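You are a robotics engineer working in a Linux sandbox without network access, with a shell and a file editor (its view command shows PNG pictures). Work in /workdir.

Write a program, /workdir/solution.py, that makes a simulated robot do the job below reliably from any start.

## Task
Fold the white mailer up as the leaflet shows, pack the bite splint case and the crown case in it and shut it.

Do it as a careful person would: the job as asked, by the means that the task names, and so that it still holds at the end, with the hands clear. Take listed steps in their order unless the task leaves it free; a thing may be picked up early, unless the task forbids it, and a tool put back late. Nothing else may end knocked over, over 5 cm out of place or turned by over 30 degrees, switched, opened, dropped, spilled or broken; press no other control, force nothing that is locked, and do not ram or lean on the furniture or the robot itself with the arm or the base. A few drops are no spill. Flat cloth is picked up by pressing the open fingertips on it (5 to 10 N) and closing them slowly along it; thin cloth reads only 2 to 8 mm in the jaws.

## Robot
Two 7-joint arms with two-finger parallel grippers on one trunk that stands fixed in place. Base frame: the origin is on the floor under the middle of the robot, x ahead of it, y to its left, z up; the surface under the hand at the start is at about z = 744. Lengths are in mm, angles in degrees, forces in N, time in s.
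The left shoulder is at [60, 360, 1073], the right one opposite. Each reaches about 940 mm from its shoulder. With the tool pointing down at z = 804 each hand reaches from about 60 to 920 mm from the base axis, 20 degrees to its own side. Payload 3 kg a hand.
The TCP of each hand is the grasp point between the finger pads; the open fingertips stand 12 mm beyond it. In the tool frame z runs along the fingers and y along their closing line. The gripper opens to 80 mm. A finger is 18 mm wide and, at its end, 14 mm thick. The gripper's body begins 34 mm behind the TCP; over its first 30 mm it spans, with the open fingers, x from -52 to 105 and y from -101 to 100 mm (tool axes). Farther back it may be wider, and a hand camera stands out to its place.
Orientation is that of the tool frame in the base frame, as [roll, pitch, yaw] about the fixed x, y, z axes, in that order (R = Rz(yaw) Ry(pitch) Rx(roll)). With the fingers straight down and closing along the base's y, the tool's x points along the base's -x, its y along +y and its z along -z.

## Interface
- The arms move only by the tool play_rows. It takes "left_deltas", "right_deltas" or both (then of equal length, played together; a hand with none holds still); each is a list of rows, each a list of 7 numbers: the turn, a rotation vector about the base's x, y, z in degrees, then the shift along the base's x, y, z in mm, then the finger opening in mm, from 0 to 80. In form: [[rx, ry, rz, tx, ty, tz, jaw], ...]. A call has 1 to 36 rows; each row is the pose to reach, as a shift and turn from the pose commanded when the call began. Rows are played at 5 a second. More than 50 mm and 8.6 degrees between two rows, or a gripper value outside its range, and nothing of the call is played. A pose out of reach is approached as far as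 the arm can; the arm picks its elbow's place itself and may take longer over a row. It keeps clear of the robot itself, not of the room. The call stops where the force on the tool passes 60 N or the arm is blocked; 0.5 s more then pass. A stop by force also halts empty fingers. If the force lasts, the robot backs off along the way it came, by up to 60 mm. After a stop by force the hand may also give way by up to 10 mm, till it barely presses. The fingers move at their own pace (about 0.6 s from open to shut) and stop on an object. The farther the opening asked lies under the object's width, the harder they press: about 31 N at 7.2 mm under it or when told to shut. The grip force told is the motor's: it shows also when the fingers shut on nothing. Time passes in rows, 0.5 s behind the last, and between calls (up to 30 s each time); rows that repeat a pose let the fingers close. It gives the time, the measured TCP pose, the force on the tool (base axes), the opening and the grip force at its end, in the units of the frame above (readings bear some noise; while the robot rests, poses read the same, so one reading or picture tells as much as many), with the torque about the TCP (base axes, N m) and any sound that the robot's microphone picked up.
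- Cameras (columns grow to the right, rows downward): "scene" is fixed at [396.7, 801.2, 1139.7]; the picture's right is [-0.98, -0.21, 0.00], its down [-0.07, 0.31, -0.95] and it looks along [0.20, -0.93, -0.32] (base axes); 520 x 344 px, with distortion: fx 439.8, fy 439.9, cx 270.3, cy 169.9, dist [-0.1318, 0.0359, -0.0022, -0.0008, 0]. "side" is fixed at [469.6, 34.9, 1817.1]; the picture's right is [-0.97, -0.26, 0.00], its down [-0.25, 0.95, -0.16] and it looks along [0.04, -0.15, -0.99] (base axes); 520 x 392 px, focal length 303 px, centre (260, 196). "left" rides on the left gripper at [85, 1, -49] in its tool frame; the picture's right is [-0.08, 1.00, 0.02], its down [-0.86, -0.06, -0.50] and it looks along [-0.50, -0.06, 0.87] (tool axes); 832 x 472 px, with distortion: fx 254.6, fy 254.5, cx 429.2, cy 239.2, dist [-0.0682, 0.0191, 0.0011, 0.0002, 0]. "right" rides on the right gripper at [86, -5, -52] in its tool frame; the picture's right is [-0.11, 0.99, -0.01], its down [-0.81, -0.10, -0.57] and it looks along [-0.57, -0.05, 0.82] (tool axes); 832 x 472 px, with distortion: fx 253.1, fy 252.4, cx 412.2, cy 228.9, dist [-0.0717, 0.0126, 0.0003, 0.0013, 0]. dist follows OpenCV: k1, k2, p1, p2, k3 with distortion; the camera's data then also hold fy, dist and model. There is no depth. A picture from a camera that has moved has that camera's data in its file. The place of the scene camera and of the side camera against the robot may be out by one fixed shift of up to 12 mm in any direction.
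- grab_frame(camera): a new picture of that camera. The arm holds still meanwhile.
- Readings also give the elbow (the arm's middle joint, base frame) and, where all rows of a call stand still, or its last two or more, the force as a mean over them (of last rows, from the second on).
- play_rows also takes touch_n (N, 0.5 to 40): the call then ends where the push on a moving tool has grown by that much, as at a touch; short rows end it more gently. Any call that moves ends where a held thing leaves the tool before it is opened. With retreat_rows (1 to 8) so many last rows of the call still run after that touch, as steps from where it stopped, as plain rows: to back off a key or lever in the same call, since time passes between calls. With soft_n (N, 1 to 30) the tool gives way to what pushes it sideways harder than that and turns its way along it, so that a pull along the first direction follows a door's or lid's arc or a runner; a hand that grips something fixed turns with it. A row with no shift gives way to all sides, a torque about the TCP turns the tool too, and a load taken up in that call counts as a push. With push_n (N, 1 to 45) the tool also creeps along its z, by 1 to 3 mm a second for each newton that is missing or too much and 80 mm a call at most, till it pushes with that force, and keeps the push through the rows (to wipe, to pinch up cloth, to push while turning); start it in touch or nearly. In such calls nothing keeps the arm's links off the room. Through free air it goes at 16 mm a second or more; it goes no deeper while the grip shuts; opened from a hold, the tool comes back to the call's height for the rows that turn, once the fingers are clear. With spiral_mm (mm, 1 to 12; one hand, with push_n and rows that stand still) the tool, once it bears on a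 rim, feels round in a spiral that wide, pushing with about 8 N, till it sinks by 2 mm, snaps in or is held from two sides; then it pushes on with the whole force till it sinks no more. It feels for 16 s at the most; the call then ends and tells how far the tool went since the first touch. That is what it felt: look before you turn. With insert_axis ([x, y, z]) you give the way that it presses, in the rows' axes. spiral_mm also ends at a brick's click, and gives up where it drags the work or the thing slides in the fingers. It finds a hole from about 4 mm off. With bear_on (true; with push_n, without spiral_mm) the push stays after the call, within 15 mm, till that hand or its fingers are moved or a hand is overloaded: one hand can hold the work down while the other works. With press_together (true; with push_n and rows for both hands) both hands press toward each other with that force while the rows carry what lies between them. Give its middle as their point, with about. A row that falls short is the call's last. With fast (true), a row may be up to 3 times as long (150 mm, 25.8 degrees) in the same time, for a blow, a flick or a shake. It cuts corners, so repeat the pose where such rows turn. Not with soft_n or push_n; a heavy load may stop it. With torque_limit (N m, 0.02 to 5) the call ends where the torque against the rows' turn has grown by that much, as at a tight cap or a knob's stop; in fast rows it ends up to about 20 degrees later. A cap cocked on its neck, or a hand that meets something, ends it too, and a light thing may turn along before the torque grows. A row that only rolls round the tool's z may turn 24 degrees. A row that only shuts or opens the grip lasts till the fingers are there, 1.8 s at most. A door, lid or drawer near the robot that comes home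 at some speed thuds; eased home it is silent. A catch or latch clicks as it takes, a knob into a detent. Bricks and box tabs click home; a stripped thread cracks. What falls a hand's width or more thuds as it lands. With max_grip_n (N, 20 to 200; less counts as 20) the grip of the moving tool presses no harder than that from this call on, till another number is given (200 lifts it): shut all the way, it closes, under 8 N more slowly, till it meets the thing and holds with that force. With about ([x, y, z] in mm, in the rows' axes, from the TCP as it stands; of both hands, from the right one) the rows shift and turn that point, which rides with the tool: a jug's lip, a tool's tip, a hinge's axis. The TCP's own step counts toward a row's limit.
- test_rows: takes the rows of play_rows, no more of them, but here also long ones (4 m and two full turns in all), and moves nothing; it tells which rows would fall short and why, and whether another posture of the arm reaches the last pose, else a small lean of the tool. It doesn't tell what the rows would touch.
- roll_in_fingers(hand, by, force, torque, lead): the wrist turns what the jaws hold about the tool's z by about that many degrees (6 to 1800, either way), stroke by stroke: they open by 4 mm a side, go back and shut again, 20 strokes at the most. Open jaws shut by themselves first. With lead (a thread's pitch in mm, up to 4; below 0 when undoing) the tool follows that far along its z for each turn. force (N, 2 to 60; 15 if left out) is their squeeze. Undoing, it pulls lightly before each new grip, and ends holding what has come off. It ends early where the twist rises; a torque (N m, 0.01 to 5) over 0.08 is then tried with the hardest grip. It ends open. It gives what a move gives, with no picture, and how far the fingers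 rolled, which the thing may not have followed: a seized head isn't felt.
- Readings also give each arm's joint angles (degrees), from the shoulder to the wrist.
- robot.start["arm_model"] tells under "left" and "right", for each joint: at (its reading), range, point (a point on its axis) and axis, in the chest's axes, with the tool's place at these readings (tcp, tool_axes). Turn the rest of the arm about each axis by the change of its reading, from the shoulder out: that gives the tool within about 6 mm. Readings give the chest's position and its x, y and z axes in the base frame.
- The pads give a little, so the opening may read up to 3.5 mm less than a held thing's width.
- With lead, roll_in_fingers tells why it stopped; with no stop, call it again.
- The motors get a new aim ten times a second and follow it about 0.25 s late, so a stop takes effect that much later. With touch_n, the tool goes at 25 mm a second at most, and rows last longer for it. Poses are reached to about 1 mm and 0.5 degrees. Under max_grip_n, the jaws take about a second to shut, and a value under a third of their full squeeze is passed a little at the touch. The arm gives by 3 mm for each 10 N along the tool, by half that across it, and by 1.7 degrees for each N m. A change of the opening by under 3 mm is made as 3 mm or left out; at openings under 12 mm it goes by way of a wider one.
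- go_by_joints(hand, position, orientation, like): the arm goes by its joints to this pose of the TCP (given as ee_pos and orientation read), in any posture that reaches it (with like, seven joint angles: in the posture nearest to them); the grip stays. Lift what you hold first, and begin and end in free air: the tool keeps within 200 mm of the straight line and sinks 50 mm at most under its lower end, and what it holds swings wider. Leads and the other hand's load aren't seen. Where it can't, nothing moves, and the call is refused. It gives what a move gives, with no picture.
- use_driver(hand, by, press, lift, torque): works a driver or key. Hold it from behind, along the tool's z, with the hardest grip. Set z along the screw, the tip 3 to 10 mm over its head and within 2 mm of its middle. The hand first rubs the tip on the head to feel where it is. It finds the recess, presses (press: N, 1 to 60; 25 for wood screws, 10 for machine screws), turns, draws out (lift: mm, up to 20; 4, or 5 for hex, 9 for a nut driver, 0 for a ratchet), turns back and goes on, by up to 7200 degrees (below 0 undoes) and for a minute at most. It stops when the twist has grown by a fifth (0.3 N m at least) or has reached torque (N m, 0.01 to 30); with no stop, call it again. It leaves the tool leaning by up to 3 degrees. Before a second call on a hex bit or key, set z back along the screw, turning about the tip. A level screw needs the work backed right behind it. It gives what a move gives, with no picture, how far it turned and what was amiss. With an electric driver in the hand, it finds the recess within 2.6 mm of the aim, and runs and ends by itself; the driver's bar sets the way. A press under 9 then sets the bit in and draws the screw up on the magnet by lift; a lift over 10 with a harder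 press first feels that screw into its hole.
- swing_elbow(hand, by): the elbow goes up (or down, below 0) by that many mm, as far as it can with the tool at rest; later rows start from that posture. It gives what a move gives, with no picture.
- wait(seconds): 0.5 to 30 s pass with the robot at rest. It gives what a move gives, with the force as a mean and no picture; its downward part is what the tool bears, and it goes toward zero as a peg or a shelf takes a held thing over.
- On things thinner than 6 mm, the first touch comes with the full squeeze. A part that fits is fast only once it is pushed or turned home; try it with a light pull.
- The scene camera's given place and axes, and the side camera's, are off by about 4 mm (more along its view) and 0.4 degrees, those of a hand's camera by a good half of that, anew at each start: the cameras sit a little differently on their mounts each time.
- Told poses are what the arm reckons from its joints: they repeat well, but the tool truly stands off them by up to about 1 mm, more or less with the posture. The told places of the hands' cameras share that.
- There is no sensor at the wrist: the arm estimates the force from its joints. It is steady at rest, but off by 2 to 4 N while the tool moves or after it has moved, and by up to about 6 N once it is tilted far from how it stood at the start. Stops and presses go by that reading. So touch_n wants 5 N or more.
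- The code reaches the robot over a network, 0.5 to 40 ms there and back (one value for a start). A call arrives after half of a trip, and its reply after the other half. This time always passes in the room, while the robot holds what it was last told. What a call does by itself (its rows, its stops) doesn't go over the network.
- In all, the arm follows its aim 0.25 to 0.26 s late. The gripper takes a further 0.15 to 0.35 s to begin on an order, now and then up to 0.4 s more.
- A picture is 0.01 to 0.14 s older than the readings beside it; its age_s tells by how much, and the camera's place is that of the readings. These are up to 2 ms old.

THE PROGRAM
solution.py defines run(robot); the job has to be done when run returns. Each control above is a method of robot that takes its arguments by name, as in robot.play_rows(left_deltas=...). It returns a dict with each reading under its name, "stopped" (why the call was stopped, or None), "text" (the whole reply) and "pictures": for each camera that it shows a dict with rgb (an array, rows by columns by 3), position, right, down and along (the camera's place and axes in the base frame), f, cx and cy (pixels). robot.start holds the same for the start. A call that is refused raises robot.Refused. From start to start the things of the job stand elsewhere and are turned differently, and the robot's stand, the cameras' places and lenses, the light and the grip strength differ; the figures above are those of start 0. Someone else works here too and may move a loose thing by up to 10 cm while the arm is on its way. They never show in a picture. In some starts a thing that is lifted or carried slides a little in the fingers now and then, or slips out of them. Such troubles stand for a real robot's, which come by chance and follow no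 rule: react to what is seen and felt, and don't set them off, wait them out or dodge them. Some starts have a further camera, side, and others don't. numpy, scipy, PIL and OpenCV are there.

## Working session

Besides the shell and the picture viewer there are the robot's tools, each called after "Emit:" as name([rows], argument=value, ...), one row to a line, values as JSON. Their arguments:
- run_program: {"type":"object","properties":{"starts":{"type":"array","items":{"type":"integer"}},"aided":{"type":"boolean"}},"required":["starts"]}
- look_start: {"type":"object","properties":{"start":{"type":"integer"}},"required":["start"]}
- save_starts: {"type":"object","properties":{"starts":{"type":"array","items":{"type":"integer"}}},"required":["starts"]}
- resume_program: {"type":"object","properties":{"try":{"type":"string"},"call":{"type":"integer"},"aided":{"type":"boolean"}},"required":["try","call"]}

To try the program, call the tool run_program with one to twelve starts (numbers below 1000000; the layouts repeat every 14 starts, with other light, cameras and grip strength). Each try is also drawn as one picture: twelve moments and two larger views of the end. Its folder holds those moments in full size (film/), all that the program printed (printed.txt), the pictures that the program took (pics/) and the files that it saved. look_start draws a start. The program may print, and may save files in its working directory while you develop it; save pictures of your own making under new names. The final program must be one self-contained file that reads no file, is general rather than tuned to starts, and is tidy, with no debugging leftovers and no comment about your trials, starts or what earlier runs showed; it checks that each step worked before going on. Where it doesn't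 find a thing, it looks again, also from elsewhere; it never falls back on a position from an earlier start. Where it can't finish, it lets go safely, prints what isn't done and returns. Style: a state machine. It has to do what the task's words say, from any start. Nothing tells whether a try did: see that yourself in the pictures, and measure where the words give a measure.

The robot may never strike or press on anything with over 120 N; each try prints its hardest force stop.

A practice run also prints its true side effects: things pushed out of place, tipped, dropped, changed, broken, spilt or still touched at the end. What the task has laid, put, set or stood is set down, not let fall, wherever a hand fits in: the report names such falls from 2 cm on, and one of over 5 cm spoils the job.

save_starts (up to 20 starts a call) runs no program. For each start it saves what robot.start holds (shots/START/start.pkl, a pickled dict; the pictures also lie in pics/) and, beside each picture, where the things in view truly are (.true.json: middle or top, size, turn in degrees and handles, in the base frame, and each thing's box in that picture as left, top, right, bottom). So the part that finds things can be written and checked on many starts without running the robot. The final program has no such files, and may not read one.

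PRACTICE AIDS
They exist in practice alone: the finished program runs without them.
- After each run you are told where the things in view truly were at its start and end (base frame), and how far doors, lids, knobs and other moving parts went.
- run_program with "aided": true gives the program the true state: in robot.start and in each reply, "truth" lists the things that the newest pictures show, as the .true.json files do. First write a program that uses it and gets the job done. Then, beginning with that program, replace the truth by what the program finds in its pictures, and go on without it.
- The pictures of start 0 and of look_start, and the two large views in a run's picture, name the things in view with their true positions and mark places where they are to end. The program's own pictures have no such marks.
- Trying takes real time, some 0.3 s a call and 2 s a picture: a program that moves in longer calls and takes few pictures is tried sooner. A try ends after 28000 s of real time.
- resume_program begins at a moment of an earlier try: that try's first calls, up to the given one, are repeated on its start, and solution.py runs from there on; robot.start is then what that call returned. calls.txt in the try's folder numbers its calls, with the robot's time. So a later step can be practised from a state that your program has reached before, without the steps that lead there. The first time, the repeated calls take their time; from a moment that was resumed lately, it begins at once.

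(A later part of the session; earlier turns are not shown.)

Emit:
run_program(starts=[63,64,65,66,67,68,69,70,71,72], aided=true)

```text
start 63: the program ran to its end; ended at 849 s after 387 calls; force stops 5, the hardest at 94 N; side effects: none; picture: runs/081_start63/film.png
truly, at the start (base frame, mm): white mailer middle [638.0, 131.0, 732.0], turned -154.0 degrees; bite splint case middle [610.0, -256.0, 740.0], turned -21.0 degrees; white mailer inside top [640.0, 127.0, 733.0], turned -154.0 degrees; crown case middle [468.0, 306.0, 739.0], turned 71.0 degrees; white mailer right front ear middle [501.0, 159.0, 732.0], turned to -0.0 degrees (shut 90.0, open 0.0); white mailer front wall middle [599.0, 209.0, 732.0], turned to 0.0 degrees (shut 90.0, open 0.0); white mailer right outer wall middle [530.0, 77.0, 732.0], turned to -0.0 degrees (shut 90.0, open 0.0); white mailer right wall top middle [499.0, 62.0, 732.0], turned to -0.0 degrees (shut 90.0, open 0.0); white mailer right inner wall middle [468.0, 47.0, 732.0], turned to 0.0 degrees (shut 90.0, open 0.0); white mailer left front ear middle [698.0, 257.0, 732.0], turned to -0.0 degrees (shut 90.0, open 0.0); white mailer right lid wing middle [626.0, -71.0, 732.0], turned to 0.0 degrees (shut 90.0, open 0.0); white mailer tuck flap middle [752.0, -100.0, 732.0], turned to -0.0 degrees (shut 90.0, open 0.0); white mailer right back ear middle [578.0, 4.0, 732.0], turned to 0.0 degrees (shut 90.0, open 0.0); white mailer left outer wall middle [745.0, 184.0, 732.0], turned to -0.0 degrees (shut 90.0, open 0.0); white mailer back wall middle [677.0, 52.0, 732.0], turned to -0.0 degrees (shut 90.0, open 0.0); white mailer lid middle [715.0, -26.0, 732.0], turned to -0.0 degrees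 (shut 90.0, open 0.0)
truly, at the end (base frame, mm): white mailer middle [593.0, 220.0, 813.0], turned -94.0 degrees; bite splint case middle [596.0, 168.0, 758.0], turned -5.0 degrees; white mailer inside top [597.0, 218.0, 814.0], turned -94.0 degrees; crown case middle [468.0, 306.0, 739.0], turned 71.0 degrees; white mailer tuck flap middle [534.0, 83.0, 870.0], turned to -1.4 degrees (shut 90.0, open 0.0); white mailer left lid wing middle [606.0, 162.0, 944.0], turned to -12.1 degrees (shut 90.0, open 0.0); white mailer left front ear middle [562.0, 226.0, 903.0], turned to 89.5 degrees (shut 90.0, open 0.0); white mailer lid middle [601.0, 128.0, 850.0], turned to 49.9 degrees (shut 90.0, open 0.0); white mailer left wall top middle [591.0, 194.0, 916.0], turned to 91.9 degrees (shut 90.0, open 0.0); white mailer front wall middle [534.0, 195.0, 825.0], turned to 89.5 degrees (shut 90.0, open 0.0); white mailer left outer wall middle [593.0, 224.0, 907.0], turned to 89.6 degrees (shut 90.0, open 0.0); white mailer left inner wall middle [593.0, 221.0, 900.0], turned to 87.5 degrees (shut 90.0, open 0.0); white mailer left back ear middle [624.0, 222.0, 903.0], turned to 89.5 degrees (shut 90.0, open 0.0); white mailer right lid wing middle [600.0, 88.0, 759.0], turned to -10.7 degrees (shut 90.0, open 0.0); white mailer right wall top middle [587.0, 130.0, 758.0], turned to 95.0 degrees (shut 90.0, open 0.0); white mailer back wall middle [647.0, 187.0, 825.0], turned to 90.5 degrees (shut 90.0, open 0.0)
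truly, parts that move: white mailer right front ear turns from 90 (shut) to 0 (open) degrees: -0 at the start, -0 to 158.9 on the way, 89.5 at the end; white mailer front wall turns from 90 (shut) to 0 (open) degrees: 0 at the start, 0 to 92.4 on the way, 89.5 at the end; white mailer right outer wall turns from 90 (shut) to 0 (open) degrees: -0 at the start, -0.7 to 90.4 on the way, 89.6 at the end; white mailer right wall top turns from 90 (shut) to 0 (open) degrees: -0 at the start, -0.4 to 95.6 on the way, 95 at the end; white mailer right inner wall turns from 90 (shut) to 0 (open) degrees: 0 at the start, 0 to 136.7 on the way, 85.4 at the end; white mailer left front ear turns from 90 (shut) to 0 (open) degrees: -0 at the start, -0 to 159.6 on the way, 89.5 at the end; white mailer right lid wing turns from 90 (shut) to 0 (open) degrees: 0 at the start, -25 to 6.9 on the way, -10.7 at the end; white mailer tuck flap turns from 90 (shut) to 0 (open) degrees: -0 at the start, -1.5 to -0 on the way, -1.4 at the end

start 64: the program ran to its end; ended at 1104 s after 491 calls; force stops 0; side effects: none; picture: runs/081_start64/film.png
truly, at the start (base frame, mm): white mailer middle [643.0, -117.0, 741.0], turned 159.0 degrees; bite splint case middle [570.0, 128.0, 749.0], turned 145.0 degrees; white mailer inside top [642.0, -121.0, 742.0], turned 159.0 degrees; crown case middle [468.0, -472.0, 748.0], turned -74.0 degrees; white mailer right inner wall middle [467.0, -49.0, 741.0], turned to -0.0 degrees (shut 90.0, open 0.0); white mailer right front ear middle [572.0, 3.0, 741.0], turned to -0.0 degrees (shut 90.0, open 0.0); white mailer right wall top middle [499.0, -61.0, 741.0], turned to -0.0 degrees (shut 90.0, open 0.0); white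 mailer right outer wall middle [531.0, -74.0, 741.0], turned to -0.0 degrees (shut 90.0, open 0.0); white mailer right back ear middle [510.0, -158.0, 741.0], turned to 0.0 degrees (shut 90.0, open 0.0); white mailer front wall middle [675.0, -35.0, 741.0], turned to 0.0 degrees (shut 90.0, open 0.0); white mailer tuck flap middle [551.0, -357.0, 741.0], turned to -0.0 degrees (shut 90.0, open 0.0); white mailer right lid wing middle [487.0, -244.0, 741.0], turned to 0.0 degrees (shut 90.0, open 0.0); white mailer lid middle [581.0, -280.0, 741.0], turned to -0.0 degrees (shut 90.0, open 0.0); white mailer back wall middle [612.0, -199.0, 741.0], turned to -0.0 degrees (shut 90.0, open 0.0); white mailer left lid wing middle [674.0, -316.0, 741.0], turned to 0.0 degrees (shut 90.0, open 0.0); white mailer left front ear middle [777.0, -76.0, 741.0], turned to -0.0 degrees (shut 90.0, open 0.0)
truly, at the end (base frame, mm): white mailer middle [560.0, -88.0, 741.0], turned -90.0 degrees; bite splint case middle [559.0, -56.0, 752.0], turned -179.0 degrees; white mailer inside top [564.0, -88.0, 742.0], turned -90.0 degrees; crown case middle [557.0, -112.0, 751.0], turned -90.0 degrees; white mailer left wall top middle [560.0, -3.0, 804.0], turned to 89.6 degrees (shut 90.0, open 0.0); white mailer right wall top middle [560.0, -173.0, 804.0], turned to 88.3 degrees (shut 90.0, open 0.0); white mailer left front ear middle [528.0, -3.0, 771.0], turned to 89.5 degrees (shut 90.0, open 0.0); white mailer right front ear middle [528.0, -173.0, 771.0], turned to 89.9 degrees (shut 90.0, open 0.0); white mailer left outer wall middle [560.0, 0.0, 773.0], turned to 89.6 degrees (shut 90.0, open 0.0); white mailer left lid wing middle [561.0, -13.0, 778.0], turned to 95.4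 degrees (shut 90.0, open 0.0); white mailer right outer wall middle [560.0, -177.0, 773.0], turned to 89.6 degrees (shut 90.0, open 0.0); white mailer right lid wing middle [561.0, -163.0, 778.0], turned to 95.4 degrees (shut 90.0, open 0.0); white mailer left inner wall middle [560.0, -7.0, 773.0], turned to 89.8 degrees (shut 90.0, open 0.0); white mailer right inner wall middle [560.0, -169.0, 773.0], turned to 91.0 degrees (shut 90.0, open 0.0); white mailer left back ear middle [591.0, -3.0, 771.0], turned to 89.5 degrees (shut 90.0, open 0.0); white mailer right back ear middle [591.0, -173.0, 771.0], turned to 90.0 degrees (shut 90.0, open 0.0)
truly, parts that move: white mailer right inner wall turns from 90 (shut) to 0 (open) degrees: -0 at the start, -0 to 137.3 on the way, 91 at the end; white mailer right front ear turns from 90 (shut) to 0 (open) degrees: -0 at the start, -0 to 160 on the way, 89.9 at the end; white mailer right wall top turns from 90 (shut) to 0 (open) degrees: -0 at the start, -0 to 89.7 on the way, 88.3 at the end; white mailer right outer wall turns from 90 (shut) to 0 (open) degrees: -0 at the start, -0 to 90.5 on the way, 89.6 at the end; white mailer right back ear turns from 90 (shut) to 0 (open) degrees: 0 at the start, 0 to 159.3 on the way, 90 at the end; white mailer front wall turns from 90 (shut) to 0 (open) degrees: 0 at the start, 0 to 92.4 on the way, 89.4 at the end; white mailer tuck flap turns from 90 (shut) to 0 (open) degrees: -0 at the start, -0.3 to 113.1 on the way, 88.1 at the end; white mailer right lid wing turns from 90 (shut) to 0 (open) degrees: 0 at the start, 0 to 160.6 on the way, 95.4 at the end

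start 65: the program ran to its end; ended at 1083 s after 478 calls; force stops 1, the hardest at 63 N; side effects: none; picture: runs/081_start65/film.png
truly, at the start (base frame, mm): white mailer middle [625.0, 100.0, 736.0], turned -180.0 degrees; bite splint case middle [719.0, 318.0, 745.0], turned -120.0 degrees; white mailer inside top [625.0, 96.0, 738.0], turned -180.0 degrees; crown case middle [593.0, -335.0, 743.0], turned 151.0 degrees; white mailer front wall middle [625.0, 188.0, 736.0], turned to 0.0 degrees (shut 90.0, open 0.0); white mailer right front ear middle [515.0, 187.0, 736.0], turned to -0.0 degrees (shut 90.0, open 0.0); white mailer right lid wing middle [524.0, -74.0, 736.0], turned to 0.0 degrees (shut 90.0, open 0.0); white mailer tuck flap middle [625.0, -157.0, 736.0], turned to -0.0 degrees (shut 90.0, open 0.0); white mailer lid middle [625.0, -74.0, 736.0], turned to -0.0 degrees (shut 90.0, open 0.0); white mailer left front ear middle [735.0, 187.0, 736.0], turned to -0.0 degrees (shut 90.0, open 0.0); white mailer right back ear middle [515.0, 14.0, 736.0], turned to 0.0 degrees (shut 90.0, open 0.0); white mailer right outer wall middle [505.0, 100.0, 736.0], turned to -0.0 degrees (shut 90.0, open 0.0); white mailer back wall middle [625.0, 12.0, 736.0], turned to -0.0 degrees (shut 90.0, open 0.0); white mailer right wall top middle [470.0, 100.0, 736.0], turned to -0.0 degrees (shut 90.0, open 0.0); white mailer right inner wall middle [436.0, 100.0, 736.0], turned to -0.0 degrees (shut 90.0, open 0.0); white mailer left lid wing middle [725.0, -74.0, 736.0], turned to 0.0 degrees (shut 90.0, open 0.0)
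truly, at the end (base frame, mm): white mailer middle [572.0, -4.0, 736.0], turned -90.0 degrees; bite splint case middle [570.0, 32.0, 748.0], turned 180.0 degrees; crown case middle [570.0, -30.0, 746.0], turned -179.0 degrees; white mailer right wall top middle [571.0, -89.0, 799.0], turned to 92.9 degrees (shut 90.0, open 0.0); white mailer left wall top middle [573.0, 81.0, 799.0], turned to 90.4 degrees (shut 90.0, open 0.0); white mailer right front ear middle [539.0, -89.0, 767.0], turned to 89.6 degrees (shut 90.0, open 0.0); white mailer left front ear middle [541.0, 81.0, 767.0], turned to 89.5 degrees (shut 90.0, open 0.0); white mailer right outer wall middle [571.0, -93.0, 768.0], turned to 89.6 degrees (shut 90.0, open 0.0); white mailer left outer wall middle [573.0, 84.0, 768.0], turned to 89.6 degrees (shut 90.0, open 0.0); white mailer right lid wing middle [572.0, -79.0, 774.0], turned to 94.5 degrees (shut 90.0, open 0.0); white mailer left lid wing middle [574.0, 71.0, 774.0], turned to 94.2 degrees (shut 90.0, open 0.0); white mailer left inner wall middle [573.0, 77.0, 768.0], turned to 88.9 degrees (shut 90.0, open 0.0); white mailer right inner wall middle [571.0, -86.0, 768.0], turned to 86.4 degrees (shut 90.0, open 0.0); white mailer right back ear middle [602.0, -89.0, 766.0], turned to 89.7 degrees (shut 90.0, open 0.0); white mailer left back ear middle [604.0, 81.0, 766.0], turned to 89.5 degrees (shut 90.0, open 0.0); white mailer lid middle [572.0, -4.0, 797.0], turned to 91.5 degrees (shut 90.0, open 0.0)
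truly, parts that move: white mailer front wall turns from 90 (shut) to 0 (open) degrees: 0 at the start, 0 to 92.4 on the way, 89.4 at the end; white mailer right front ear turns from 90 (shut) to 0 (open) degrees: -0 at the start, -0 to 159.8 on the way, 89.6 at the end; white mailer right lid wing turns from 90 (shut) to 0 (open) degrees: 0 at the start, -1 to 159.2 on the way, 94.5 at the end; white mailer tuck flap turns from 90 (shut) to 0 (open) degrees: -0 at the start, -0 to 112.2 on the way, 88.1 at the end; white mailer lid turns from 90 (shut) to 0 (open) degrees: -0 at the start, -2.1 to 91.5 on the way, 91.5 at the end; white mailer left front ear turns from 90 (shut) to 0 (open) degrees: -0 at the start, -0 to 158.8 on the way, 89.5 at the end; white mailer right back ear turns from 90 (shut) to 0 (open) degrees: 0 at the start, 0 to 158.7 on the way, 89.7 at the end; white mailer right outer wall turns from 90 (shut) to 0 (open) degrees: -0 at the start, -0 to 90.5 on the way, 89.6 at the end

start 66: the program ran to its end; ended at 1061 s after 468 calls; force stops 1, the hardest at 60 N; side effects: none; picture: runs/081_start66/film.png
truly, at the start (base frame, mm): white mailer middle [600.0, 163.0, 750.0], turned -69.0 degrees; bite splint case middle [626.0, 500.0, 759.0], turned -177.0 degrees; white mailer inside top [604.0, 164.0, 751.0], turned -69.0 degrees; crown case middle [677.0, -132.0, 757.0], turned -135.0 degrees; white mailer left inner wall middle [531.0, 339.0, 750.0], turned to 0.0 degrees (shut 90.0, open 0.0); white mailer left wall top middle [544.0, 307.0, 750.0], turned to 0.0 degrees (shut 90.0, open 0.0); white mailer left outer wall middle [557.0, 274.0, 750.0], turned to -0.0 degrees (shut 90.0, open 0.0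); white mailer left front ear middle [480.0, 233.0, 750.0], turned to -0.0 degrees (shut 90.0, open 0.0); white mailer left back ear middle [641.0, 297.0, 750.0], turned to 0.0 degrees (shut 90.0, open 0.0); white mailer right front ear middle [560.0, 29.0, 750.0], turned to -0.0 degrees (shut 90.0, open 0.0); white mailer front wall middle [519.0, 131.0, 750.0], turned to 0.0 degrees (shut 90.0, open 0.0); white mailer right wall top middle [657.0, 18.0, 750.0], turned to 0.0 degrees (shut 90.0, open 0.0); white mailer right outer wall middle [644.0, 51.0, 750.0], turned to -0.0 degrees (shut 90.0, open 0.0); white mailer right inner wall middle [669.0, -14.0, 750.0], turned to 0.0 degrees (shut 90.0, open 0.0); white mailer left lid wing middle [727.0, 320.0, 750.0], turned to 0.0 degrees (shut 90.0, open 0.0); white mailer back wall middle [682.0, 195.0, 750.0], turned to -0.0 degrees (shut 90.0, open 0.0)
truly, at the end (base frame, mm): white mailer middle [568.0, -11.0, 750.0], turned -94.0 degrees; bite splint case middle [569.0, 25.0, 762.0], turned 175.0 degrees; white mailer inside top [572.0, -11.0, 751.0], turned -94.0 degrees; crown case middle [565.0, -34.0, 760.0], turned 175.0 degrees; white mailer right wall top middle [562.0, -96.0, 813.0], turned to 90.5 degrees (shut 90.0, open 0.0); white mailer left wall top middle [575.0, 74.0, 813.0], turned to 89.0 degrees (shut 90.0, open 0.0); white mailer right front ear middle [531.0, -93.0, 780.0], turned to 89.7 degrees (shut 90.0, open 0.0); white mailer left front ear middle [543.0, 77.0, 780.0], turned to 89.5 degrees (shut 90.0, open 0.0); white mailer right outer wall middle [562.0, -99.0, 781.0], turned to 89.6 degrees (shut 90.0, open 0.0); white mailer right lid wing middle [564.0, -86.0, 787.0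], turned to 94.9 degrees (shut 90.0, open 0.0); white mailer left lid wing middle [575.0, 66.0, 787.0], turned to 89.7 degrees (shut 90.0, open 0.0); white mailer left outer wall middle [575.0, 78.0, 781.0], turned to 89.6 degrees (shut 90.0, open 0.0); white mailer right inner wall middle [563.0, -92.0, 782.0], turned to 88.8 degrees (shut 90.0, open 0.0); white mailer left inner wall middle [574.0, 70.0, 782.0], turned to 90.4 degrees (shut 90.0, open 0.0); white mailer right back ear middle [593.0, -98.0, 779.0], turned to 89.8 degrees (shut 90.0, open 0.0); white mailer left back ear middle [606.0, 72.0, 779.0], turned to 89.5 degrees (shut 90.0, open 0.0)
truly, parts that move: white mailer left inner wall turns from 90 (shut) to 0 (open) degrees: 0 at the start, 0 to 138.4 on the way, 90.4 at the end; white mailer left wall top turns from 90 (shut) to 0 (open) degrees: 0 at the start, -0.4 to 90.3 on the way, 89 at the end; white mailer left outer wall turns from 90 (shut) to 0 (open) degrees: -0 at the start, -0.1 to 90.4 on the way, 89.6 at the end; white mailer left front ear turns from 90 (shut) to 0 (open) degrees: -0 at the start, -0 to 158.7 on the way, 89.5 at the end; white mailer left back ear turns from 90 (shut) to 0 (open) degrees: 0 at the start, 0 to 159.4 on the way, 89.5 at the end; white mailer right front ear turns from 90 (shut) to 0 (open) degrees: -0 at the start, -0 to 158.3 on the way, 89.7 at the end; white mailer front wall turns from 90 (shut) to 0 (open) degrees: 0 at the start, -0.1 to 92.4 on the way, 89.4 at the end; white mailer right wall top turns from 90 (shut) to 0 (open) degrees: 0 at the start, 0 to 91.6 on the way, 90.5 at the end

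start 67: the program ran to its end; ended at 1068 s after 468 calls; force stops 1, the hardest at 60 N; side effects: none; picture: runs/081_start67/film.png
truly, at the start (base frame, mm): white mailer middle [614.0, 134.0, 736.0], turned -79.0 degrees; bite splint case middle [764.0, -119.0, 744.0], turned 118.0 degrees; white mailer inside top [618.0, 135.0, 737.0], turned -79.0 degrees; crown case middle [496.0, 419.0, 744.0], turned 100.0 degrees; white mailer left front ear middle [508.0, 225.0, 736.0], turned to -0.0 degrees (shut 90.0, open 0.0); white mailer left inner wall middle [578.0, 320.0, 736.0], turned to 0.0 degrees (shut 90.0, open 0.0); white mailer left wall top middle [585.0, 286.0, 736.0], turned to 0.0 degrees (shut 90.0, open 0.0); white mailer left outer wall middle [591.0, 252.0, 736.0], turned to -0.0 degrees (shut 90.0, open 0.0); white mailer front wall middle [528.0, 117.0, 736.0], turned to 0.0 degrees (shut 90.0, open 0.0); white mailer left back ear middle [678.0, 259.0, 736.0], turned to 0.0 degrees (shut 90.0, open 0.0); white mailer back wall middle [701.0, 151.0, 736.0], turned to -0.0 degrees (shut 90.0, open 0.0); white mailer right front ear middle [550.0, 10.0, 736.0], turned to -0.0 degrees (shut 90.0, open 0.0); white mailer left lid wing middle [767.0, 266.0, 736.0], turned to 0.0 degrees (shut 90.0, open 0.0); white mailer right outer wall middle [637.0, 16.0, 736.0], turned to -0.0 degrees (shut 90.0, open 0.0); white mailer lid middle [786.0, 167.0, 736.0], turned to -0.0 degrees (shut 90.0, open 0.0)
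truly, at the end (base frame, mm): white mailer middle [561.0, 2.0, 736.0], turned -92.0 degrees; bite splint case middle [560.0, -36.0, 747.0], turned 178.0 degrees; white mailer inside top [565.0, 2.0, 737.0], turned -92.0 degrees; crown case middle [558.0, 26.0, 747.0], turned 88.0 degrees; white mailer left wall top middle [564.0, 87.0, 799.0], turned to 89.8 degrees (shut 90.0, open 0.0); white mailer right wall top middle [557.0, -83.0, 799.0], turned to 92.9 degrees (shut 90.0, open 0.0); white mailer left front ear middle [533.0, 88.0, 766.0], turned to 89.5 degrees (shut 90.0, open 0.0); white mailer right front ear middle [526.0, -82.0, 766.0], turned to 89.5 degrees (shut 90.0, open 0.0); white mailer left outer wall middle [564.0, 90.0, 768.0], turned to 89.6 degrees (shut 90.0, open 0.0); white mailer left lid wing middle [565.0, 77.0, 774.0], turned to 94.5 degrees (shut 90.0, open 0.0); white mailer right outer wall middle [557.0, -86.0, 768.0], turned to 89.6 degrees (shut 90.0, open 0.0); white mailer right lid wing middle [559.0, -73.0, 774.0], turned to 95.7 degrees (shut 90.0, open 0.0); white mailer left inner wall middle [564.0, 83.0, 768.0], turned to 89.6 degrees (shut 90.0, open 0.0); white mailer right inner wall middle [557.0, -79.0, 768.0], turned to 86.5 degrees (shut 90.0, open 0.0); white mailer left back ear middle [595.0, 86.0, 766.0], turned to 89.5 degrees (shut 90.0, open 0.0); white mailer right back ear middle [588.0, -84.0, 766.0], turned to 89.5 degrees (shut 90.0, open 0.0)
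truly, parts that move: white mailer left front ear turns from 90 (shut) to 0 (open) degrees: -0 at the start, -0 to 158.6 on the way, 89.5 at the end; white mailer left inner wall turns from 90 (shut) to 0 (open) degrees: 0 at the start, 0 to 139.1 on the way, 89.6 at the end; white mailer left wall top turns from 90 (shut) to 0 (open) degrees: 0 at the start, -0.4 to 92 on the way, 89.8 at the end; white mailer left outer wall turns from 90 (shut) to 0 (open) degrees: -0 at the start, -0.8 to 90.5 on the way, 89.6 at the end; white mailer front wall turns from 90 (shut) to 0 (open) degrees: 0 at the start, -0.1 to 92.4 on the way, 89.8 at the end; white mailer left back ear turns from 90 (shut) to 0 (open) degrees: 0 at the start, 0 to 159.6 on the way, 89.5 at the end; white mailer back wall turns from 90 (shut) to 0 (open) degrees: -0 at the start, -0 to 91.2 on the way, 90.6 at the end; white mailer right front ear turns from 90 (shut) to 0 (open) degrees: -0 at the start, -0 to 160.1 on the way, 89.5 at the end

start 68: the program ran to its end; ended at 1205 s after 572 calls; force stops 0; side effects: none; picture: runs/081_start68/film.png
truly, at the start (base frame, mm): white mailer middle [710.0, 157.0, 750.0], turned 48.0 degrees; bite splint case middle [662.0, 477.0, 759.0], turned -131.0 degrees; white mailer inside top [707.0, 160.0, 752.0], turned 48.0 degrees; crown case middle [837.0, -48.0, 758.0], turned 72.0 degrees; white mailer tuck flap middle [520.0, 331.0, 750.0], turned to -0.0 degrees (shut 90.0, open 0.0); white mailer lid middle [581.0, 275.0, 750.0], turned to -0.0 degrees (shut 90.0, open 0.0); white mailer right lid wing middle [649.0, 349.0, 750.0], turned to 0.0 degrees (shut 90.0, open 0.0); white mailer left inner wall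 middle [583.0, 18.0, 750.0], turned to 0.0 degrees (shut 90.0, open 0.0); white mailer left lid wing middle [514.0, 201.0, 750.0], turned to 0.0 degrees (shut 90.0, open 0.0); white mailer left wall top middle [606.0, 43.0, 750.0], turned to 0.0 degrees (shut 90.0, open 0.0); white mailer back wall middle [645.0, 217.0, 750.0], turned to -0.0 degrees (shut 90.0, open 0.0); white mailer left front ear middle [700.0, 18.0, 750.0], turned to -0.0 degrees (shut 90.0, open 0.0); white mailer left outer wall middle [629.0, 69.0, 750.0], turned to -0.0 degrees (shut 90.0, open 0.0); white mailer right back ear middle [720.0, 297.0, 750.0], turned to 0.0 degrees (shut 90.0, open 0.0); white mailer left back ear middle [572.0, 135.0, 750.0], turned to 0.0 degrees (shut 90.0, open 0.0); white mailer right outer wall middle [791.0, 246.0, 750.0], turned to -0.0 degrees (shut 90.0, open 0.0)
truly, at the end (base frame, mm): white mailer middle [560.0, -2.0, 750.0], turned -91.0 degrees; bite splint case middle [557.0, 34.0, 762.0], turned 179.0 degrees; white mailer inside top [564.0, -2.0, 752.0], turned -91.0 degrees; crown case middle [557.0, -27.0, 761.0], turned 90.0 degrees; white mailer left wall top middle [561.0, 83.0, 813.0], turned to 87.9 degrees (shut 90.0, open 0.0); white mailer right wall top middle [559.0, -88.0, 813.0], turned to 90.3 degrees (shut 90.0, open 0.0); white mailer left front ear middle [529.0, 83.0, 781.0], turned to 89.5 degrees (shut 90.0, open 0.0); white mailer right front ear middle [527.0, -87.0, 781.0], turned to 90.0 degrees (shut 90.0, open 0.0); white mailer left outer wall middle [561.0, 86.0, 782.0], turned to 89.6 degrees (shut 90.0, open 0.0); white mailer right outer wall middle [559.0, -91.0, 782.0], turned to 89.6 degrees (shut 90.0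, open 0.0); white mailer left lid wing middle [562.0, 72.0, 788.0], turned to 97.2 degrees (shut 90.0, open 0.0); white mailer right lid wing middle [560.0, -77.0, 788.0], turned to 96.5 degrees (shut 90.0, open 0.0); white mailer left inner wall middle [561.0, 79.0, 783.0], turned to 91.4 degrees (shut 90.0, open 0.0); white mailer right inner wall middle [559.0, -84.0, 782.0], turned to 89.1 degrees (shut 90.0, open 0.0); white mailer left back ear middle [592.0, 82.0, 780.0], turned to 89.5 degrees (shut 90.0, open 0.0); white mailer right back ear middle [590.0, -88.0, 780.0], turned to 90.1 degrees (shut 90.0, open 0.0)
truly, parts that move: white mailer tuck flap turns from 90 (shut) to 0 (open) degrees: -0 at the start, -0 to 113.3 on the way, 88.1 at the end; white mailer lid turns from 90 (shut) to 0 (open) degrees: -0 at the start, -2.2 to 91.5 on the way, 91.5 at the end; white mailer right lid wing turns from 90 (shut) to 0 (open) degrees: 0 at the start, -0.7 to 162.4 on the way, 96.5 at the end; white mailer left inner wall turns from 90 (shut) to 0 (open) degrees: 0 at the start, 0 to 136.8 on the way, 91.4 at the end; white mailer left lid wing turns from 90 (shut) to 0 (open) degrees: 0 at the start, 0 to 163.6 on the way, 97.2 at the end; white mailer left wall top turns from 90 (shut) to 0 (open) degrees: 0 at the start, -0.4 to 90.1 on the way, 87.9 at the end; white mailer back wall turns from 90 (shut) to 0 (open) degrees: -0 at the start, -0.2 to 90.7 on the way, 90.7 at the end; white mailer left front ear turns from 90 (shut) to 0 (open) degrees: -0 at the start, -0 to 157.7 on the way, 89.5 at the end

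start 69: the program ran to its end; ended at 1123 s after 504 calls; force stops 1, the hardest at 60 N; side effects: none; picture: runs/081_start69/film.png
truly, at the start (base frame, mm): white mailer middle [667.0, -262.0, 736.0], turned 132.0 degrees; bite splint case middle [699.0, 62.0, 745.0], turned 54.0 degrees; white mailer inside top [664.0, -265.0, 738.0], turned 132.0 degrees; crown case middle [642.0, -532.0, 743.0], turned -54.0 degrees; white mailer tuck flap middle [476.0, -434.0, 736.0], turned to -0.0 degrees (shut 90.0, open 0.0); white mailer lid middle [538.0, -379.0, 736.0], turned to -0.0 degrees (shut 90.0, open 0.0); white mailer right lid wing middle [470.0, -304.0, 736.0], turned to 0.0 degrees (shut 90.0, open 0.0); white mailer right front ear middle [658.0, -122.0, 736.0], turned to -0.0 degrees (shut 90.0, open 0.0); white mailer left lid wing middle [604.0, -453.0, 736.0], turned to 0.0 degrees (shut 90.0, open 0.0); white mailer back wall middle [602.0, -321.0, 736.0], turned to -0.0 degrees (shut 90.0, open 0.0); white mailer right back ear middle [529.0, -238.0, 736.0], turned to 0.0 degrees (shut 90.0, open 0.0); white mailer right inner wall middle [541.0, -121.0, 736.0], turned to 0.0 degrees (shut 90.0, open 0.0); white mailer right wall top middle [563.0, -147.0, 736.0], turned to 0.0 degrees (shut 90.0, open 0.0); white mailer right outer wall middle [587.0, -173.0, 736.0], turned to -0.0 degrees (shut 90.0, open 0.0); white mailer left back ear middle [676.0, -402.0, 736.0], turned to 0.0 degrees (shut 90.0, open 0.0); white mailer front wall middle [732.0, -203.0, 736.0], turned to 0.0 degrees (shut 90.0, open 0.0)
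truly, at the end (base frame, mm): white mailer middle [559.0, -62.0, 736.0], turned -91.0 degrees; crown case middle [557.0, -88.0, 746.0], turned -1.0 degrees; white mailer left wall top middle [559.0, 23.0, 799.0], turned to 88.2 degrees (shut 90.0, open 0.0); white mailer right wall top middle [558.0, -147.0, 799.0], turned to 92.1 degrees (shut 90.0, open 0.0); white mailer left front ear middle [528.0, 23.0, 767.0], turned to 89.5 degrees (shut 90.0, open 0.0); white mailer right front ear middle [526.0, -147.0, 767.0], turned to 89.5 degrees (shut 90.0, open 0.0); white mailer left lid wing middle [561.0, 15.0, 774.0], turned to 90.4 degrees (shut 90.0, open 0.0); white mailer left outer wall middle [560.0, 26.0, 768.0], turned to 89.6 degrees (shut 90.0, open 0.0); white mailer right outer wall middle [558.0, -151.0, 768.0], turned to 89.6 degrees (shut 90.0, open 0.0); white mailer right lid wing middle [559.0, -137.0, 774.0], turned to 96.2 degrees (shut 90.0, open 0.0); white mailer left inner wall middle [559.0, 19.0, 769.0], turned to 91.1 degrees (shut 90.0, open 0.0); white mailer right inner wall middle [558.0, -144.0, 768.0], turned to 87.2 degrees (shut 90.0, open 0.0); white mailer left back ear middle [590.0, 23.0, 766.0], turned to 89.5 degrees (shut 90.0, open 0.0); white mailer right back ear middle [589.0, -148.0, 766.0], turned to 89.5 degrees (shut 90.0, open 0.0); white mailer lid middle [559.0, -62.0, 797.0], turned to 91.5 degrees (shut 90.0, open 0.0); white mailer front wall middle [502.0, -62.0, 767.0], turned to 89.5 degrees (shut 90.0, open 0.0)
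truly, parts that move: white mailer tuck flap turns from 90 (shut) to 0 (open) degrees: -0 at the start, -0 to 111.9 on the way, 88.1 at the end; white mailer lid turns from 90 (shut) to 0 (open) degrees: -0 at the start, -2 to 91.5 on the way, 91.5 at the end; white mailer right lid wing turns from 90 (shut) to 0 (open) degrees: 0 at the start, -0.7 to 161.9 on the way, 96.2 at the end; white mailer right front ear turns from 90 (shut) to 0 (open) degrees: -0 at the start, -0 to 157.2 on the way, 89.5 at the end; white mailer left lid wing turns from 90 (shut) to 0 (open) degrees: 0 at the start, 0 to 159.6 on the way, 90.4 at the end; white mailer back wall turns from 90 (shut) to 0 (open) degrees: -0 at the start, -0.1 to 91.2 on the way, 90.9 at the end; white mailer right back ear turns from 90 (shut) to 0 (open) degrees: 0 at the start, 0 to 157.1 on the way, 89.5 at the end; white mailer right inner wall turns from 90 (shut) to 0 (open) degrees: 0 at the start, 0 to 131.1 on the way, 87.2 at the end

start 70: the program ran to its end; ended at 1000 s after 437 calls; force stops 0; side effects: none; picture: runs/081_start70/film.png
truly, at the start (base frame, mm): white mailer middle [651.0, -110.0, 746.0], turned -149.0 degrees; bite splint case middle [441.0, -341.0, 754.0], turned 135.0 degrees; white mailer inside top [653.0, -113.0, 747.0], turned -149.0 degrees; crown case middle [644.0, 259.0, 753.0], turned 161.0 degrees; white mailer right back ear middle [601.0, -241.0, 746.0], turned to 0.0 degrees (shut 90.0, open 0.0); white mailer right inner wall middle [489.0, -208.0, 746.0], turned to 0.0 degrees (shut 90.0, open 0.0); white mailer right wall top middle [518.0, -190.0, 746.0], turned to 0.0 degrees (shut 90.0, open 0.0); white mailer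 right lid wing middle [655.0, -312.0, 746.0], turned to 0.0 degrees (shut 90.0, open 0.0); white mailer right outer wall middle [548.0, -172.0, 746.0], turned to -0.0 degrees (shut 90.0, open 0.0); white mailer left front ear middle [700.0, 21.0, 746.0], turned to -0.0 degrees (shut 90.0, open 0.0); white mailer front wall middle [605.0, -35.0, 746.0], turned to 0.0 degrees (shut 90.0, open 0.0); white mailer back wall middle [696.0, -186.0, 746.0], turned to -0.0 degrees (shut 90.0, open 0.0); white mailer lid middle [741.0, -259.0, 746.0], turned to -0.0 degrees (shut 90.0, open 0.0); white mailer right front ear middle [512.0, -93.0, 746.0], turned to -0.0 degrees (shut 90.0, open 0.0); white mailer left outer wall middle [753.0, -48.0, 746.0], turned to -0.0 degrees (shut 90.0, open 0.0); white mailer left wall top middle [783.0, -30.0, 746.0], turned to 0.0 degrees (shut 90.0, open 0.0)
truly, at the end (base frame, mm): white mailer middle [566.0, -33.0, 746.0], turned -94.0 degrees; bite splint case middle [563.0, -68.0, 757.0], turned 176.0 degrees; white mailer inside top [570.0, -33.0, 747.0], turned -94.0 degrees; crown case middle [565.0, -8.0, 756.0], turned 176.0 degrees; white mailer left wall top middle [572.0, 52.0, 809.0], turned to 88.3 degrees (shut 90.0, open 0.0); white mailer right wall top middle [561.0, -118.0, 809.0], turned to 91.4 degrees (shut 90.0, open 0.0); white mailer left front ear middle [540.0, 54.0, 776.0], turned to 89.5 degrees (shut 90.0, open 0.0); white mailer right front ear middle [529.0, -116.0, 776.0], turned to 90.0 degrees (shut 90.0, open 0.0); white mailer left lid wing middle [572.0, 44.0, 783.0], turned to 90.2 degrees (shut 90.0, open 0.0); white mailer left outer wall middle [572.0, 55.0, 777.0], turned to 89.6 degrees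 (shut 90.0, open 0.0); white mailer right outer wall middle [560.0, -121.0, 777.0], turned to 89.6 degrees (shut 90.0, open 0.0); white mailer right lid wing middle [563.0, -108.0, 783.0], turned to 95.3 degrees (shut 90.0, open 0.0); white mailer left inner wall middle [571.0, 48.0, 778.0], turned to 91.1 degrees (shut 90.0, open 0.0); white mailer right inner wall middle [561.0, -114.0, 778.0], turned to 88.0 degrees (shut 90.0, open 0.0); white mailer left back ear middle [603.0, 50.0, 775.0], turned to 89.5 degrees (shut 90.0, open 0.0); white mailer lid middle [567.0, -33.0, 806.0], turned to 91.5 degrees (shut 90.0, open 0.0)
truly, parts that move: white mailer right back ear turns from 90 (shut) to 0 (open) degrees: 0 at the start, 0 to 159.9 on the way, 90 at the end; white mailer right inner wall turns from 90 (shut) to 0 (open) degrees: 0 at the start, 0 to 138.6 on the way, 88 at the end; white mailer right wall top turns from 90 (shut) to 0 (open) degrees: 0 at the start, 0 to 92.5 on the way, 91.4 at the end; white mailer right lid wing turns from 90 (shut) to 0 (open) degrees: 0 at the start, -0.2 to 160.5 on the way, 95.3 at the end; white mailer right outer wall turns from 90 (shut) to 0 (open) degrees: -0 at the start, -0 to 90.5 on the way, 89.6 at the end; white mailer left front ear turns from 90 (shut) to 0 (open) degrees: -0 at the start, -0 to 158.2 on the way, 89.5 at the end; white mailer front wall turns from 90 (shut) to 0 (open) degrees: 0 at the start, -0.1 to 92.4 on the way, 89.4 at the end; white mailer back wall turns from 90 (shut) to 0 (open) degrees: -0 at the start, -0.1 to 91.2 on the way, 90.9 at the end

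start 71: the program ran to its end; ended at 1111 s after 504 calls; force stops 0; side effects: none; picture: runs/081_start71/film.png
truly, at the start (base frame, mm): white mailer middle [748.0, 207.0, 740.0], turned 61.0 degrees; bite splint case middle [794.0, -170.0, 750.0], turned -13.0 degrees; white mailer inside top [745.0, 209.0, 742.0], turned 61.0 degrees; crown case middle [567.0, 441.0, 748.0], turned -112.0 degrees; white mailer tuck flap middle [524.0, 333.0, 740.0], turned to -0.0 degrees (shut 90.0, open 0.0); white mailer right lid wing middle [645.0, 380.0, 740.0], turned to 0.0 degrees (shut 90.0, open 0.0); white mailer lid middle [596.0, 292.0, 740.0], turned to -0.0 degrees (shut 90.0, open 0.0); white mailer right back ear middle [727.0, 345.0, 740.0], turned to 0.0 degrees (shut 90.0, open 0.0); white mailer left lid wing middle [547.0, 205.0, 740.0], turned to 0.0 degrees (shut 90.0, open 0.0); white mailer back wall middle [671.0, 250.0, 740.0], turned to -0.0 degrees (shut 90.0, open 0.0); white mailer left back ear middle [619.0, 153.0, 740.0], turned to 0.0 degrees (shut 90.0, open 0.0); white mailer right outer wall middle [807.0, 311.0, 740.0], turned to -0.0 degrees (shut 90.0, open 0.0); white mailer right wall top middle [824.0, 342.0, 740.0], turned to 0.0 degrees (shut 90.0, open 0.0); white mailer right inner wall middle [841.0, 371.0, 740.0], turned to 0.0 degrees (shut 90.0, open 0.0)
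truly, at the end (base frame, mm): white mailer middle [556.0, 4.0, 740.0], turned -88.0 degrees; bite splint case middle [556.0, -32.0, 753.0], turned 2.0 degrees; white mailer inside top [560.0, 4.0, 742.0], turned -88.0 degrees; crown case middle [551.0, 30.0, 751.0], turned -88.0 degrees; white mailer right wall top middle [560.0, -81.0, 803.0], turned to 92.1 degrees (shut 90.0, open 0.0); white mailer left wall top middle [553.0, 89.0, 803.0], turned to 90.9 degrees (shut 90.0, open 0.0); white mailer right front ear middle [528.0, -82.0, 771.0], turned to 89.5 degrees (shut 90.0, open 0.0); white mailer left front ear middle [521.0, 88.0, 771.0], turned to 89.5 degrees (shut 90.0, open 0.0); white mailer right outer wall middle [560.0, -85.0, 772.0], turned to 89.6 degrees (shut 90.0, open 0.0); white mailer left lid wing middle [555.0, 80.0, 778.0], turned to 91.2 degrees (shut 90.0, open 0.0); white mailer right lid wing middle [560.0, -72.0, 778.0], turned to 93.2 degrees (shut 90.0, open 0.0); white mailer left outer wall middle [553.0, 92.0, 772.0], turned to 89.6 degrees (shut 90.0, open 0.0); white mailer right inner wall middle [559.0, -77.0, 772.0], turned to 87.2 degrees (shut 90.0, open 0.0); white mailer left inner wall middle [553.0, 85.0, 772.0], turned to 88.5 degrees (shut 90.0, open 0.0); white mailer right back ear middle [591.0, -80.0, 770.0], turned to 89.5 degrees (shut 90.0, open 0.0); white mailer left back ear middle [584.0, 90.0, 770.0], turned to 89.5 degrees (shut 90.0, open 0.0)
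truly, parts that move: white mailer tuck flap turns from 90 (shut) to 0 (open) degrees: -0 at the start, -0 to 113 on the way, 88.1 at the end; white mailer right lid wing turns from 90 (shut) to 0 (open) degrees: 0 at the start, -0.1 to 163.3 on the way, 93.2 at the end; white mailer lid turns from 90 (shut) to 0 (open) degrees: -0 at the start, -2.6 to 91.5 on the way, 91.5 at the end; white mailer right back ear turns from 90 (shut) to 0 (open) degrees: 0 at the start, 0 to 157.7 on the way, 89.5 at the end; white mailer left lid wing turns from 90 (shut) to 0 (open) degrees: 0 at the start, -1.3 to 160.2 on the way, 91.2 at the end; white mailer back wall turns from 90 (shut) to 0 (open) degrees: -0 at the start, -0.1 to 91.2 on the way, 90.9 at the end; white mailer left back ear turns from 90 (shut) to 0 (open) degrees: 0 at the start, -0.3 to 158.8 on the way, 89.5 at the end; white mailer right outer wall turns from 90 (shut) to 0 (open) degrees: -0 at the start, -0 to 90.5 on the way, 89.6 at the end

start 72: the program ran to its end; ended at 1046 s after 466 calls; force stops 1, the hardest at 60 N; side effects: none; picture: runs/081_start72/film.png
truly, at the start (base frame, mm): white mailer middle [590.0, -103.0, 739.0], turned -119.0 degrees; bite splint case middle [600.0, -359.0, 747.0], turned 145.0 degrees; white mailer inside top [594.0, -105.0, 740.0], turned -119.0 degrees; crown case middle [640.0, 294.0, 746.0], turned 180.0 degrees; white mailer left front ear middle [569.0, 35.0, 739.0], turned to -0.0 degrees (shut 90.0, open 0.0); white mailer right inner wall middle [497.0, -268.0, 739.0], turned to 0.0 degrees (shut 90.0, open 0.0); white mailer right wall top middle [514.0, -238.0, 739.0], turned to 0.0 degrees (shut 90.0, open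 0.0); white mailer left inner wall middle [683.0, 62.0, 739.0], turned to 0.0 degrees (shut 90.0, open 0.0); white mailer right outer wall middle [531.0, -207.0, 739.0], turned to -0.0 degrees (shut 90.0, open 0.0); white mailer left wall top middle [666.0, 32.0, 739.0], turned to 0.0 degrees (shut 90.0, open 0.0); white mailer right back ear middle [611.0, -241.0, 739.0], turned to 0.0 degrees (shut 90.0, open 0.0); white mailer left outer wall middle [649.0, 2.0, 739.0], turned to -0.0 degrees (shut 90.0, open 0.0); white mailer right front ear middle [461.0, -156.0, 739.0], turned to -0.0 degrees (shut 90.0, open 0.0); white mailer front wall middle [514.0, -60.0, 739.0], turned to 0.0 degrees (shut 90.0, open 0.0); white mailer right lid wing middle [693.0, -276.0, 739.0], turned to 0.0 degrees (shut 90.0, open 0.0); white mailer left back ear middle [720.0, -50.0, 739.0], turned to 0.0 degrees (shut 90.0, open 0.0)
truly, at the end (base frame, mm): white mailer middle [564.0, -2.0, 739.0], turned -91.0 degrees; bite splint case middle [563.0, -39.0, 750.0], turned 180.0 degrees; white mailer inside top [568.0, -2.0, 740.0], turned -91.0 degrees; crown case middle [561.0, 21.0, 749.0], turned 178.0 degrees; white mailer right wall top middle [563.0, -88.0, 801.0], turned to 92.8 degrees (shut 90.0, open 0.0); white mailer left wall top middle [565.0, 83.0, 802.0], turned to 89.1 degrees (shut 90.0, open 0.0); white mailer right front ear middle [531.0, -87.0, 769.0], turned to 89.5 degrees (shut 90.0, open 0.0); white mailer left front ear middle [534.0, 83.0, 769.0], turned to 89.5 degrees (shut 90.0, open 0.0); white mailer right outer wall middle [563.0, -91.0, 770.0], turned to 89.6 degrees (shut 90.0, open 0.0); white mailer right lid wing middle [564.0, -79.0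, 776.0], turned to 91.7 degrees (shut 90.0, open 0.0); white mailer left outer wall middle [565.0, 86.0, 770.0], turned to 89.6 degrees (shut 90.0, open 0.0); white mailer left lid wing middle [567.0, 73.0, 776.0], turned to 95.0 degrees (shut 90.0, open 0.0); white mailer right inner wall middle [563.0, -84.0, 770.0], turned to 86.5 degrees (shut 90.0, open 0.0); white mailer left inner wall middle [565.0, 79.0, 771.0], turned to 90.2 degrees (shut 90.0, open 0.0); white mailer right back ear middle [594.0, -88.0, 768.0], turned to 89.5 degrees (shut 90.0, open 0.0); white mailer left back ear middle [596.0, 82.0, 768.0], turned to 89.5 degrees (shut 90.0, open 0.0)
truly, parts that move: white mailer left front ear turns from 90 (shut) to 0 (open) degrees: -0 at the start, -0 to 158.6 on the way, 89.5 at the end; white mailer right inner wall turns from 90 (shut) to 0 (open) degrees: 0 at the start, 0 to 136.4 on the way, 86.5 at the end; white mailer right wall top turns from 90 (shut) to 0 (open) degrees: 0 at the start, -0.5 to 93.9 on the way, 92.8 at the end; white mailer left inner wall turns from 90 (shut) to 0 (open) degrees: 0 at the start, 0 to 135.9 on the way, 90.2 at the end; white mailer right outer wall turns from 90 (shut) to 0 (open) degrees: -0 at the start, -0 to 90.5 on the way, 89.6 at the end; white mailer left wall top turns from 90 (shut) to 0 (open) degrees: 0 at the start, 0 to 91.1 on the way, 89.1 at the end; white mailer right back ear turns from 90 (shut) to 0 (open) degrees: 0 at the start, 0 to 159.9 on the way, 89.5 at the end; white mailer left outer wall turns from 90 (shut) to 0 (open) degrees: -0 at the start, -0 to 90.5 on the way, 89.6 at the end
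```

```bash
cd /workdir && ./lg 10 | sed -E 's/ \.[0-9]+(\/[A-Za-z]+=-?[0-9]+)*//g'
```

```text
#### 081_start63
 [sv 0] [sv 21] [sv 37] [cal 43] [ears 65] [FW 138] [BW 174] [R1 208] HL226 HL227 cc238 [R2 247]
  NOTE 265 roll_over:1170 row 9 (left hand): limit at 60 N cc282 [pack 291]
  case crown None HL313
pack: the case has slipped out of the fingers [pack 321]
  case bite  err 10.8,-20.4 y0 6.4,0.6 [pack 328]
  look 331 moved -88.1,-10.6 1.3 L 1765 @1.1,-0.1,-0.2 y-0.5 
  case bite  None
  case bite  None
  case bite  err 1.5,-18.7 y-1 3.1,-0.5
  NOTE 344 slide:1229 row 16 (right hand): limit at 60 N
  NOTE 345 slide:1229 row 2 (right hand): limit at 69 N [pack 351]
  look 354 moved -69.9,-37.4 10.6 L 1665 @0.6,1.2,-0.2 y-0.1 
  case bite  err 7.6,-15.1 y-2 5.0,-6.9
  NOTE 355 slide:1229 row 9 (right hand): limit at 94 N [pack 363]
  look 368 moved 9.9,-10.4 15.2 L 1125 @-0.5,0.5,-0.2 y0.7 lid=20
  case bite  err 13.6,-15.7 y3 3.3,2.5 [pack 375]
  look 378 moved 0.0,0.0 0.0 L 265 @-21.3,111.7,80.8 y-32.3 TILT68 lid=50 Lw=-12 Rw=-11 Lt=92 Rt=95
pack: the mailer is not where it was [pack 378]
  look 381 moved 0.0,0.0 0.0 L 280 @-21.3,111.7,80.8 y-32.3 TILT68 lid=50 Lw=-12 Rw=-11 Lt=92 Rt=95
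pack: the mailer is not where it was [pack 381]
  look 384 moved 0.0,0.0 0.0 L 270 @-21.3,111.7,80.8 y-32.3 TILT68 lid=50 Lw=-12 Rw=-11 Lt=92 Rt=95
pack: the mailer is not where it was [pack 384]
  look 387 moved 0.0,0.0 0.0 L 270 @-21.3,111.7,80.8 y-32.3 TILT68 lid=50 Lw=-12 Rw=-11 Lt=92 Rt=95
pack: the mailer is not where it was
Not done: the step 'pack' and all that follows it. The mailer is not packed and shut.
END t849 lid=50 Lw=-12 Rw=-11 Lt=92 Rt=95 bite  26,90,27 y-33 crown -156,42,8 y43
#### 081_start70
 [sv 0] [sv 16] [cal 22] [ears 44] [FW 119] [BW 155] [R1 189] cc217
  look 224 moved 5.0,0.4 -0.4 L 565 @-4.6,1.2,0.2 y0.2 B=86 LFe=88 [R2 226] cc259 [pack 268]
  case bite  err 8.0,12.1 y12 3.6,-16.0 [pack 288] [pack 308] [pack 332] [wing 339] [wing 359] [wing 381] [tuck 384] [shut 406] [inspect 430]
END t1000 Lw=90 Rw=95 bite  35,-0,13 y-0 crown -25,-2,12 y-0
#### 081_start72
 [sv 0] [sv 21] [sv 37] [cal 43] [ears 65] [FW 142] [BW 178] [R1 212] HL230 cc241 [R2 250]
  NOTE 270 roll_over:1170 row 9 (left hand): limit at 60 N HL277 cc288 [pack 297] [pack 317] [pack 337] [pack 361] [wing 368] [wing 388] [wing 408] [tuck 411] [shut 433] [inspect 459]
END t1046 Lw=95 Rw=92 Rt=93 Ri=86 bite  36,-0,13 y1 crown -24,-3,12 y-1
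#### 081_start66
 [sv 0] [sv 21] [sv 37] [cal 43] [ears 67] [FW 142] [BW 178] [R1 212] HL229 HL231 cc242 [R2 251]
  NOTE 269 roll_over:1170 row 9 (right hand): limit at 60 N HL276 HL277 cc288 [pack 297]
  case bite  err -5.8,-13.0 y-22 1.6,-7.0 [pack 317] [pack 337] [pack 361] [wing 370] [wing 390] [wing 410] [tuck 413] [shut 435] [inspect 461]
END t1061 Lw=90 Rw=95 bite  -36,-2,14 y-1 crown 23,-2,12 y-1
#### 081_start67
 [sv 0] [sv 21] [sv 37] [cal 43] [ears 67] [FW 142] [BW 178]
  look 195 moved 1.5,1.3 -1.7 L 295 @-0.2,-2.6,-0.1 y1.3 F=54 B=15 [R1 212] cc240 [R2 249]
  NOTE 267 roll_over:1170 row 9 (right hand): limit at 60 N cc284 [pack 293] [pack 313]
  case crown None [pack 339] [pack 363]
  case bite  err 3.1,-8.0 y1 -1.4,-3.9 [wing 370] [wing 390] [wing 410] [tuck 415] [shut 437] [inspect 461]
END t1068 Lw=94 Rw=96 Rt=93 Ri=86 bite  38,1,12 y1 crown -24,-4,12 y1
#### 081_start65
 [sv 0] [sv 21] [sv 37] [cal 43] [ears 67] [FW 142] [BW 178] [R1 212] cc248
  NOTE 248 press_tabs_home:1195 row 1 (right hand): limit at 63 N
  look 257 moved 7.4,4.8 -0.3 L 590 @-4.7,-0.1,-0.5 y-0.3 B=87 LFe=88 [R2 259] HL284 HL285 cc300 [pack 309] [pack 329] [pack 349] [pack 373] [wing 380] [wing 400] [wing 420] [tuck 423] [shut 445] [inspect 471]
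END t1082 Lw=94 Rw=94 Rt=93 Ri=86 bite  -37,-2,13 y0 crown 25,-1,11 y1
#### 081_start71
 [sv 0] [sv 21] [sv 38] [sv 54] [cal 60] [ears 84] [FW 159] [BW 195] [R1 229] cc257 [R2 266] HL288 cc300 [pack 309]
  case crown None [pack 335]
  case crown None [pack 363]
  case crown None [pack 395]
  case bite  err 5.4,-6.4 y-4 -4.8,0.2 [wing 404] [wing 424] [wing 446] [tuck 449] [shut 471] [inspect 497]
END t1111 Lw=91 Rw=93 Rt=92 Ri=87 bite  36,-1,14 y-0 crown -26,-4,12 y-0
#### 081_start69
 [sv 0] [sv 21] [sv 37] [sv 53] [cal 59] [ears 83] [FW 156] [BW 194] [R1 228] cc260
  look 267 moved 4.9,0.3 -0.2 L 580 @-5.1,1.2,-0.7 y-0.4 B=85 LFe=86 [R2 269]
  NOTE 287 roll_over:1170 row 9 (right hand): limit at 60 N cc304 [pack 313]
  case crown None [pack 339]
  case crown None [pack 365]
  case crown None [pack 399] [wing 406] [wing 426] [wing 446] [tuck 449] [shut 471] [inspect 497]
END t1123 Lw=90 Rw=96 Rt=92 Ri=87 bite  -36,-2,13 y-0 crown 26,-0,11 y-0
#### 081_start64
 [sv 0] [sv 21] [sv 37] [sv 53] [cal 59] [ears 81] [FW 154] [BW 190] [R1 224] HL241 cc253
  look 260 moved 5.3,0.5 -0.2 L 595 @-4.8,0.2,-0.1 y0.1 B=86 LFe=87 [R2 262]
  look 265 moved -8.7,-4.1 0.4 L 1355 @0.0,0.2,-0.1 y-0.3 LFe=88 cc295 [pack 304]
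  case crown None [pack 330]
  case crown None [pack 358] [pack 384] [wing 391] [wing 411] [wing 431] [tuck 434] [shut 456] [inspect 482]
END t1104 Lw=95 Rw=95 bite  -32,-1,12 y1 crown 24,-2,11 y0
#### 081_start68
 [sv 0] [sv 21] [sv 37] [sv 53] [cal 59] [ears 83] [FW 160] [BW 196] [R1 230] cc258 [R2 267] HL289 cc301 [pack 310]
  case bite  None HL332
pack: the case has slipped out of the fingers [pack 340]
  case bite  None HL361
pack: the case has slipped out of the fingers [pack 369]
  case bite  None HL393
pack: the case has slipped out of the fingers [pack 401] [pack 423] [pack 443] [pack 467] [wing 474] [wing 494] [wing 514] [tuck 517] [shut 539] [inspect 565]
END t1205 Lw=97 Rw=96 bite  -37,-3,13 y-0 crown 24,-2,12 y1
```

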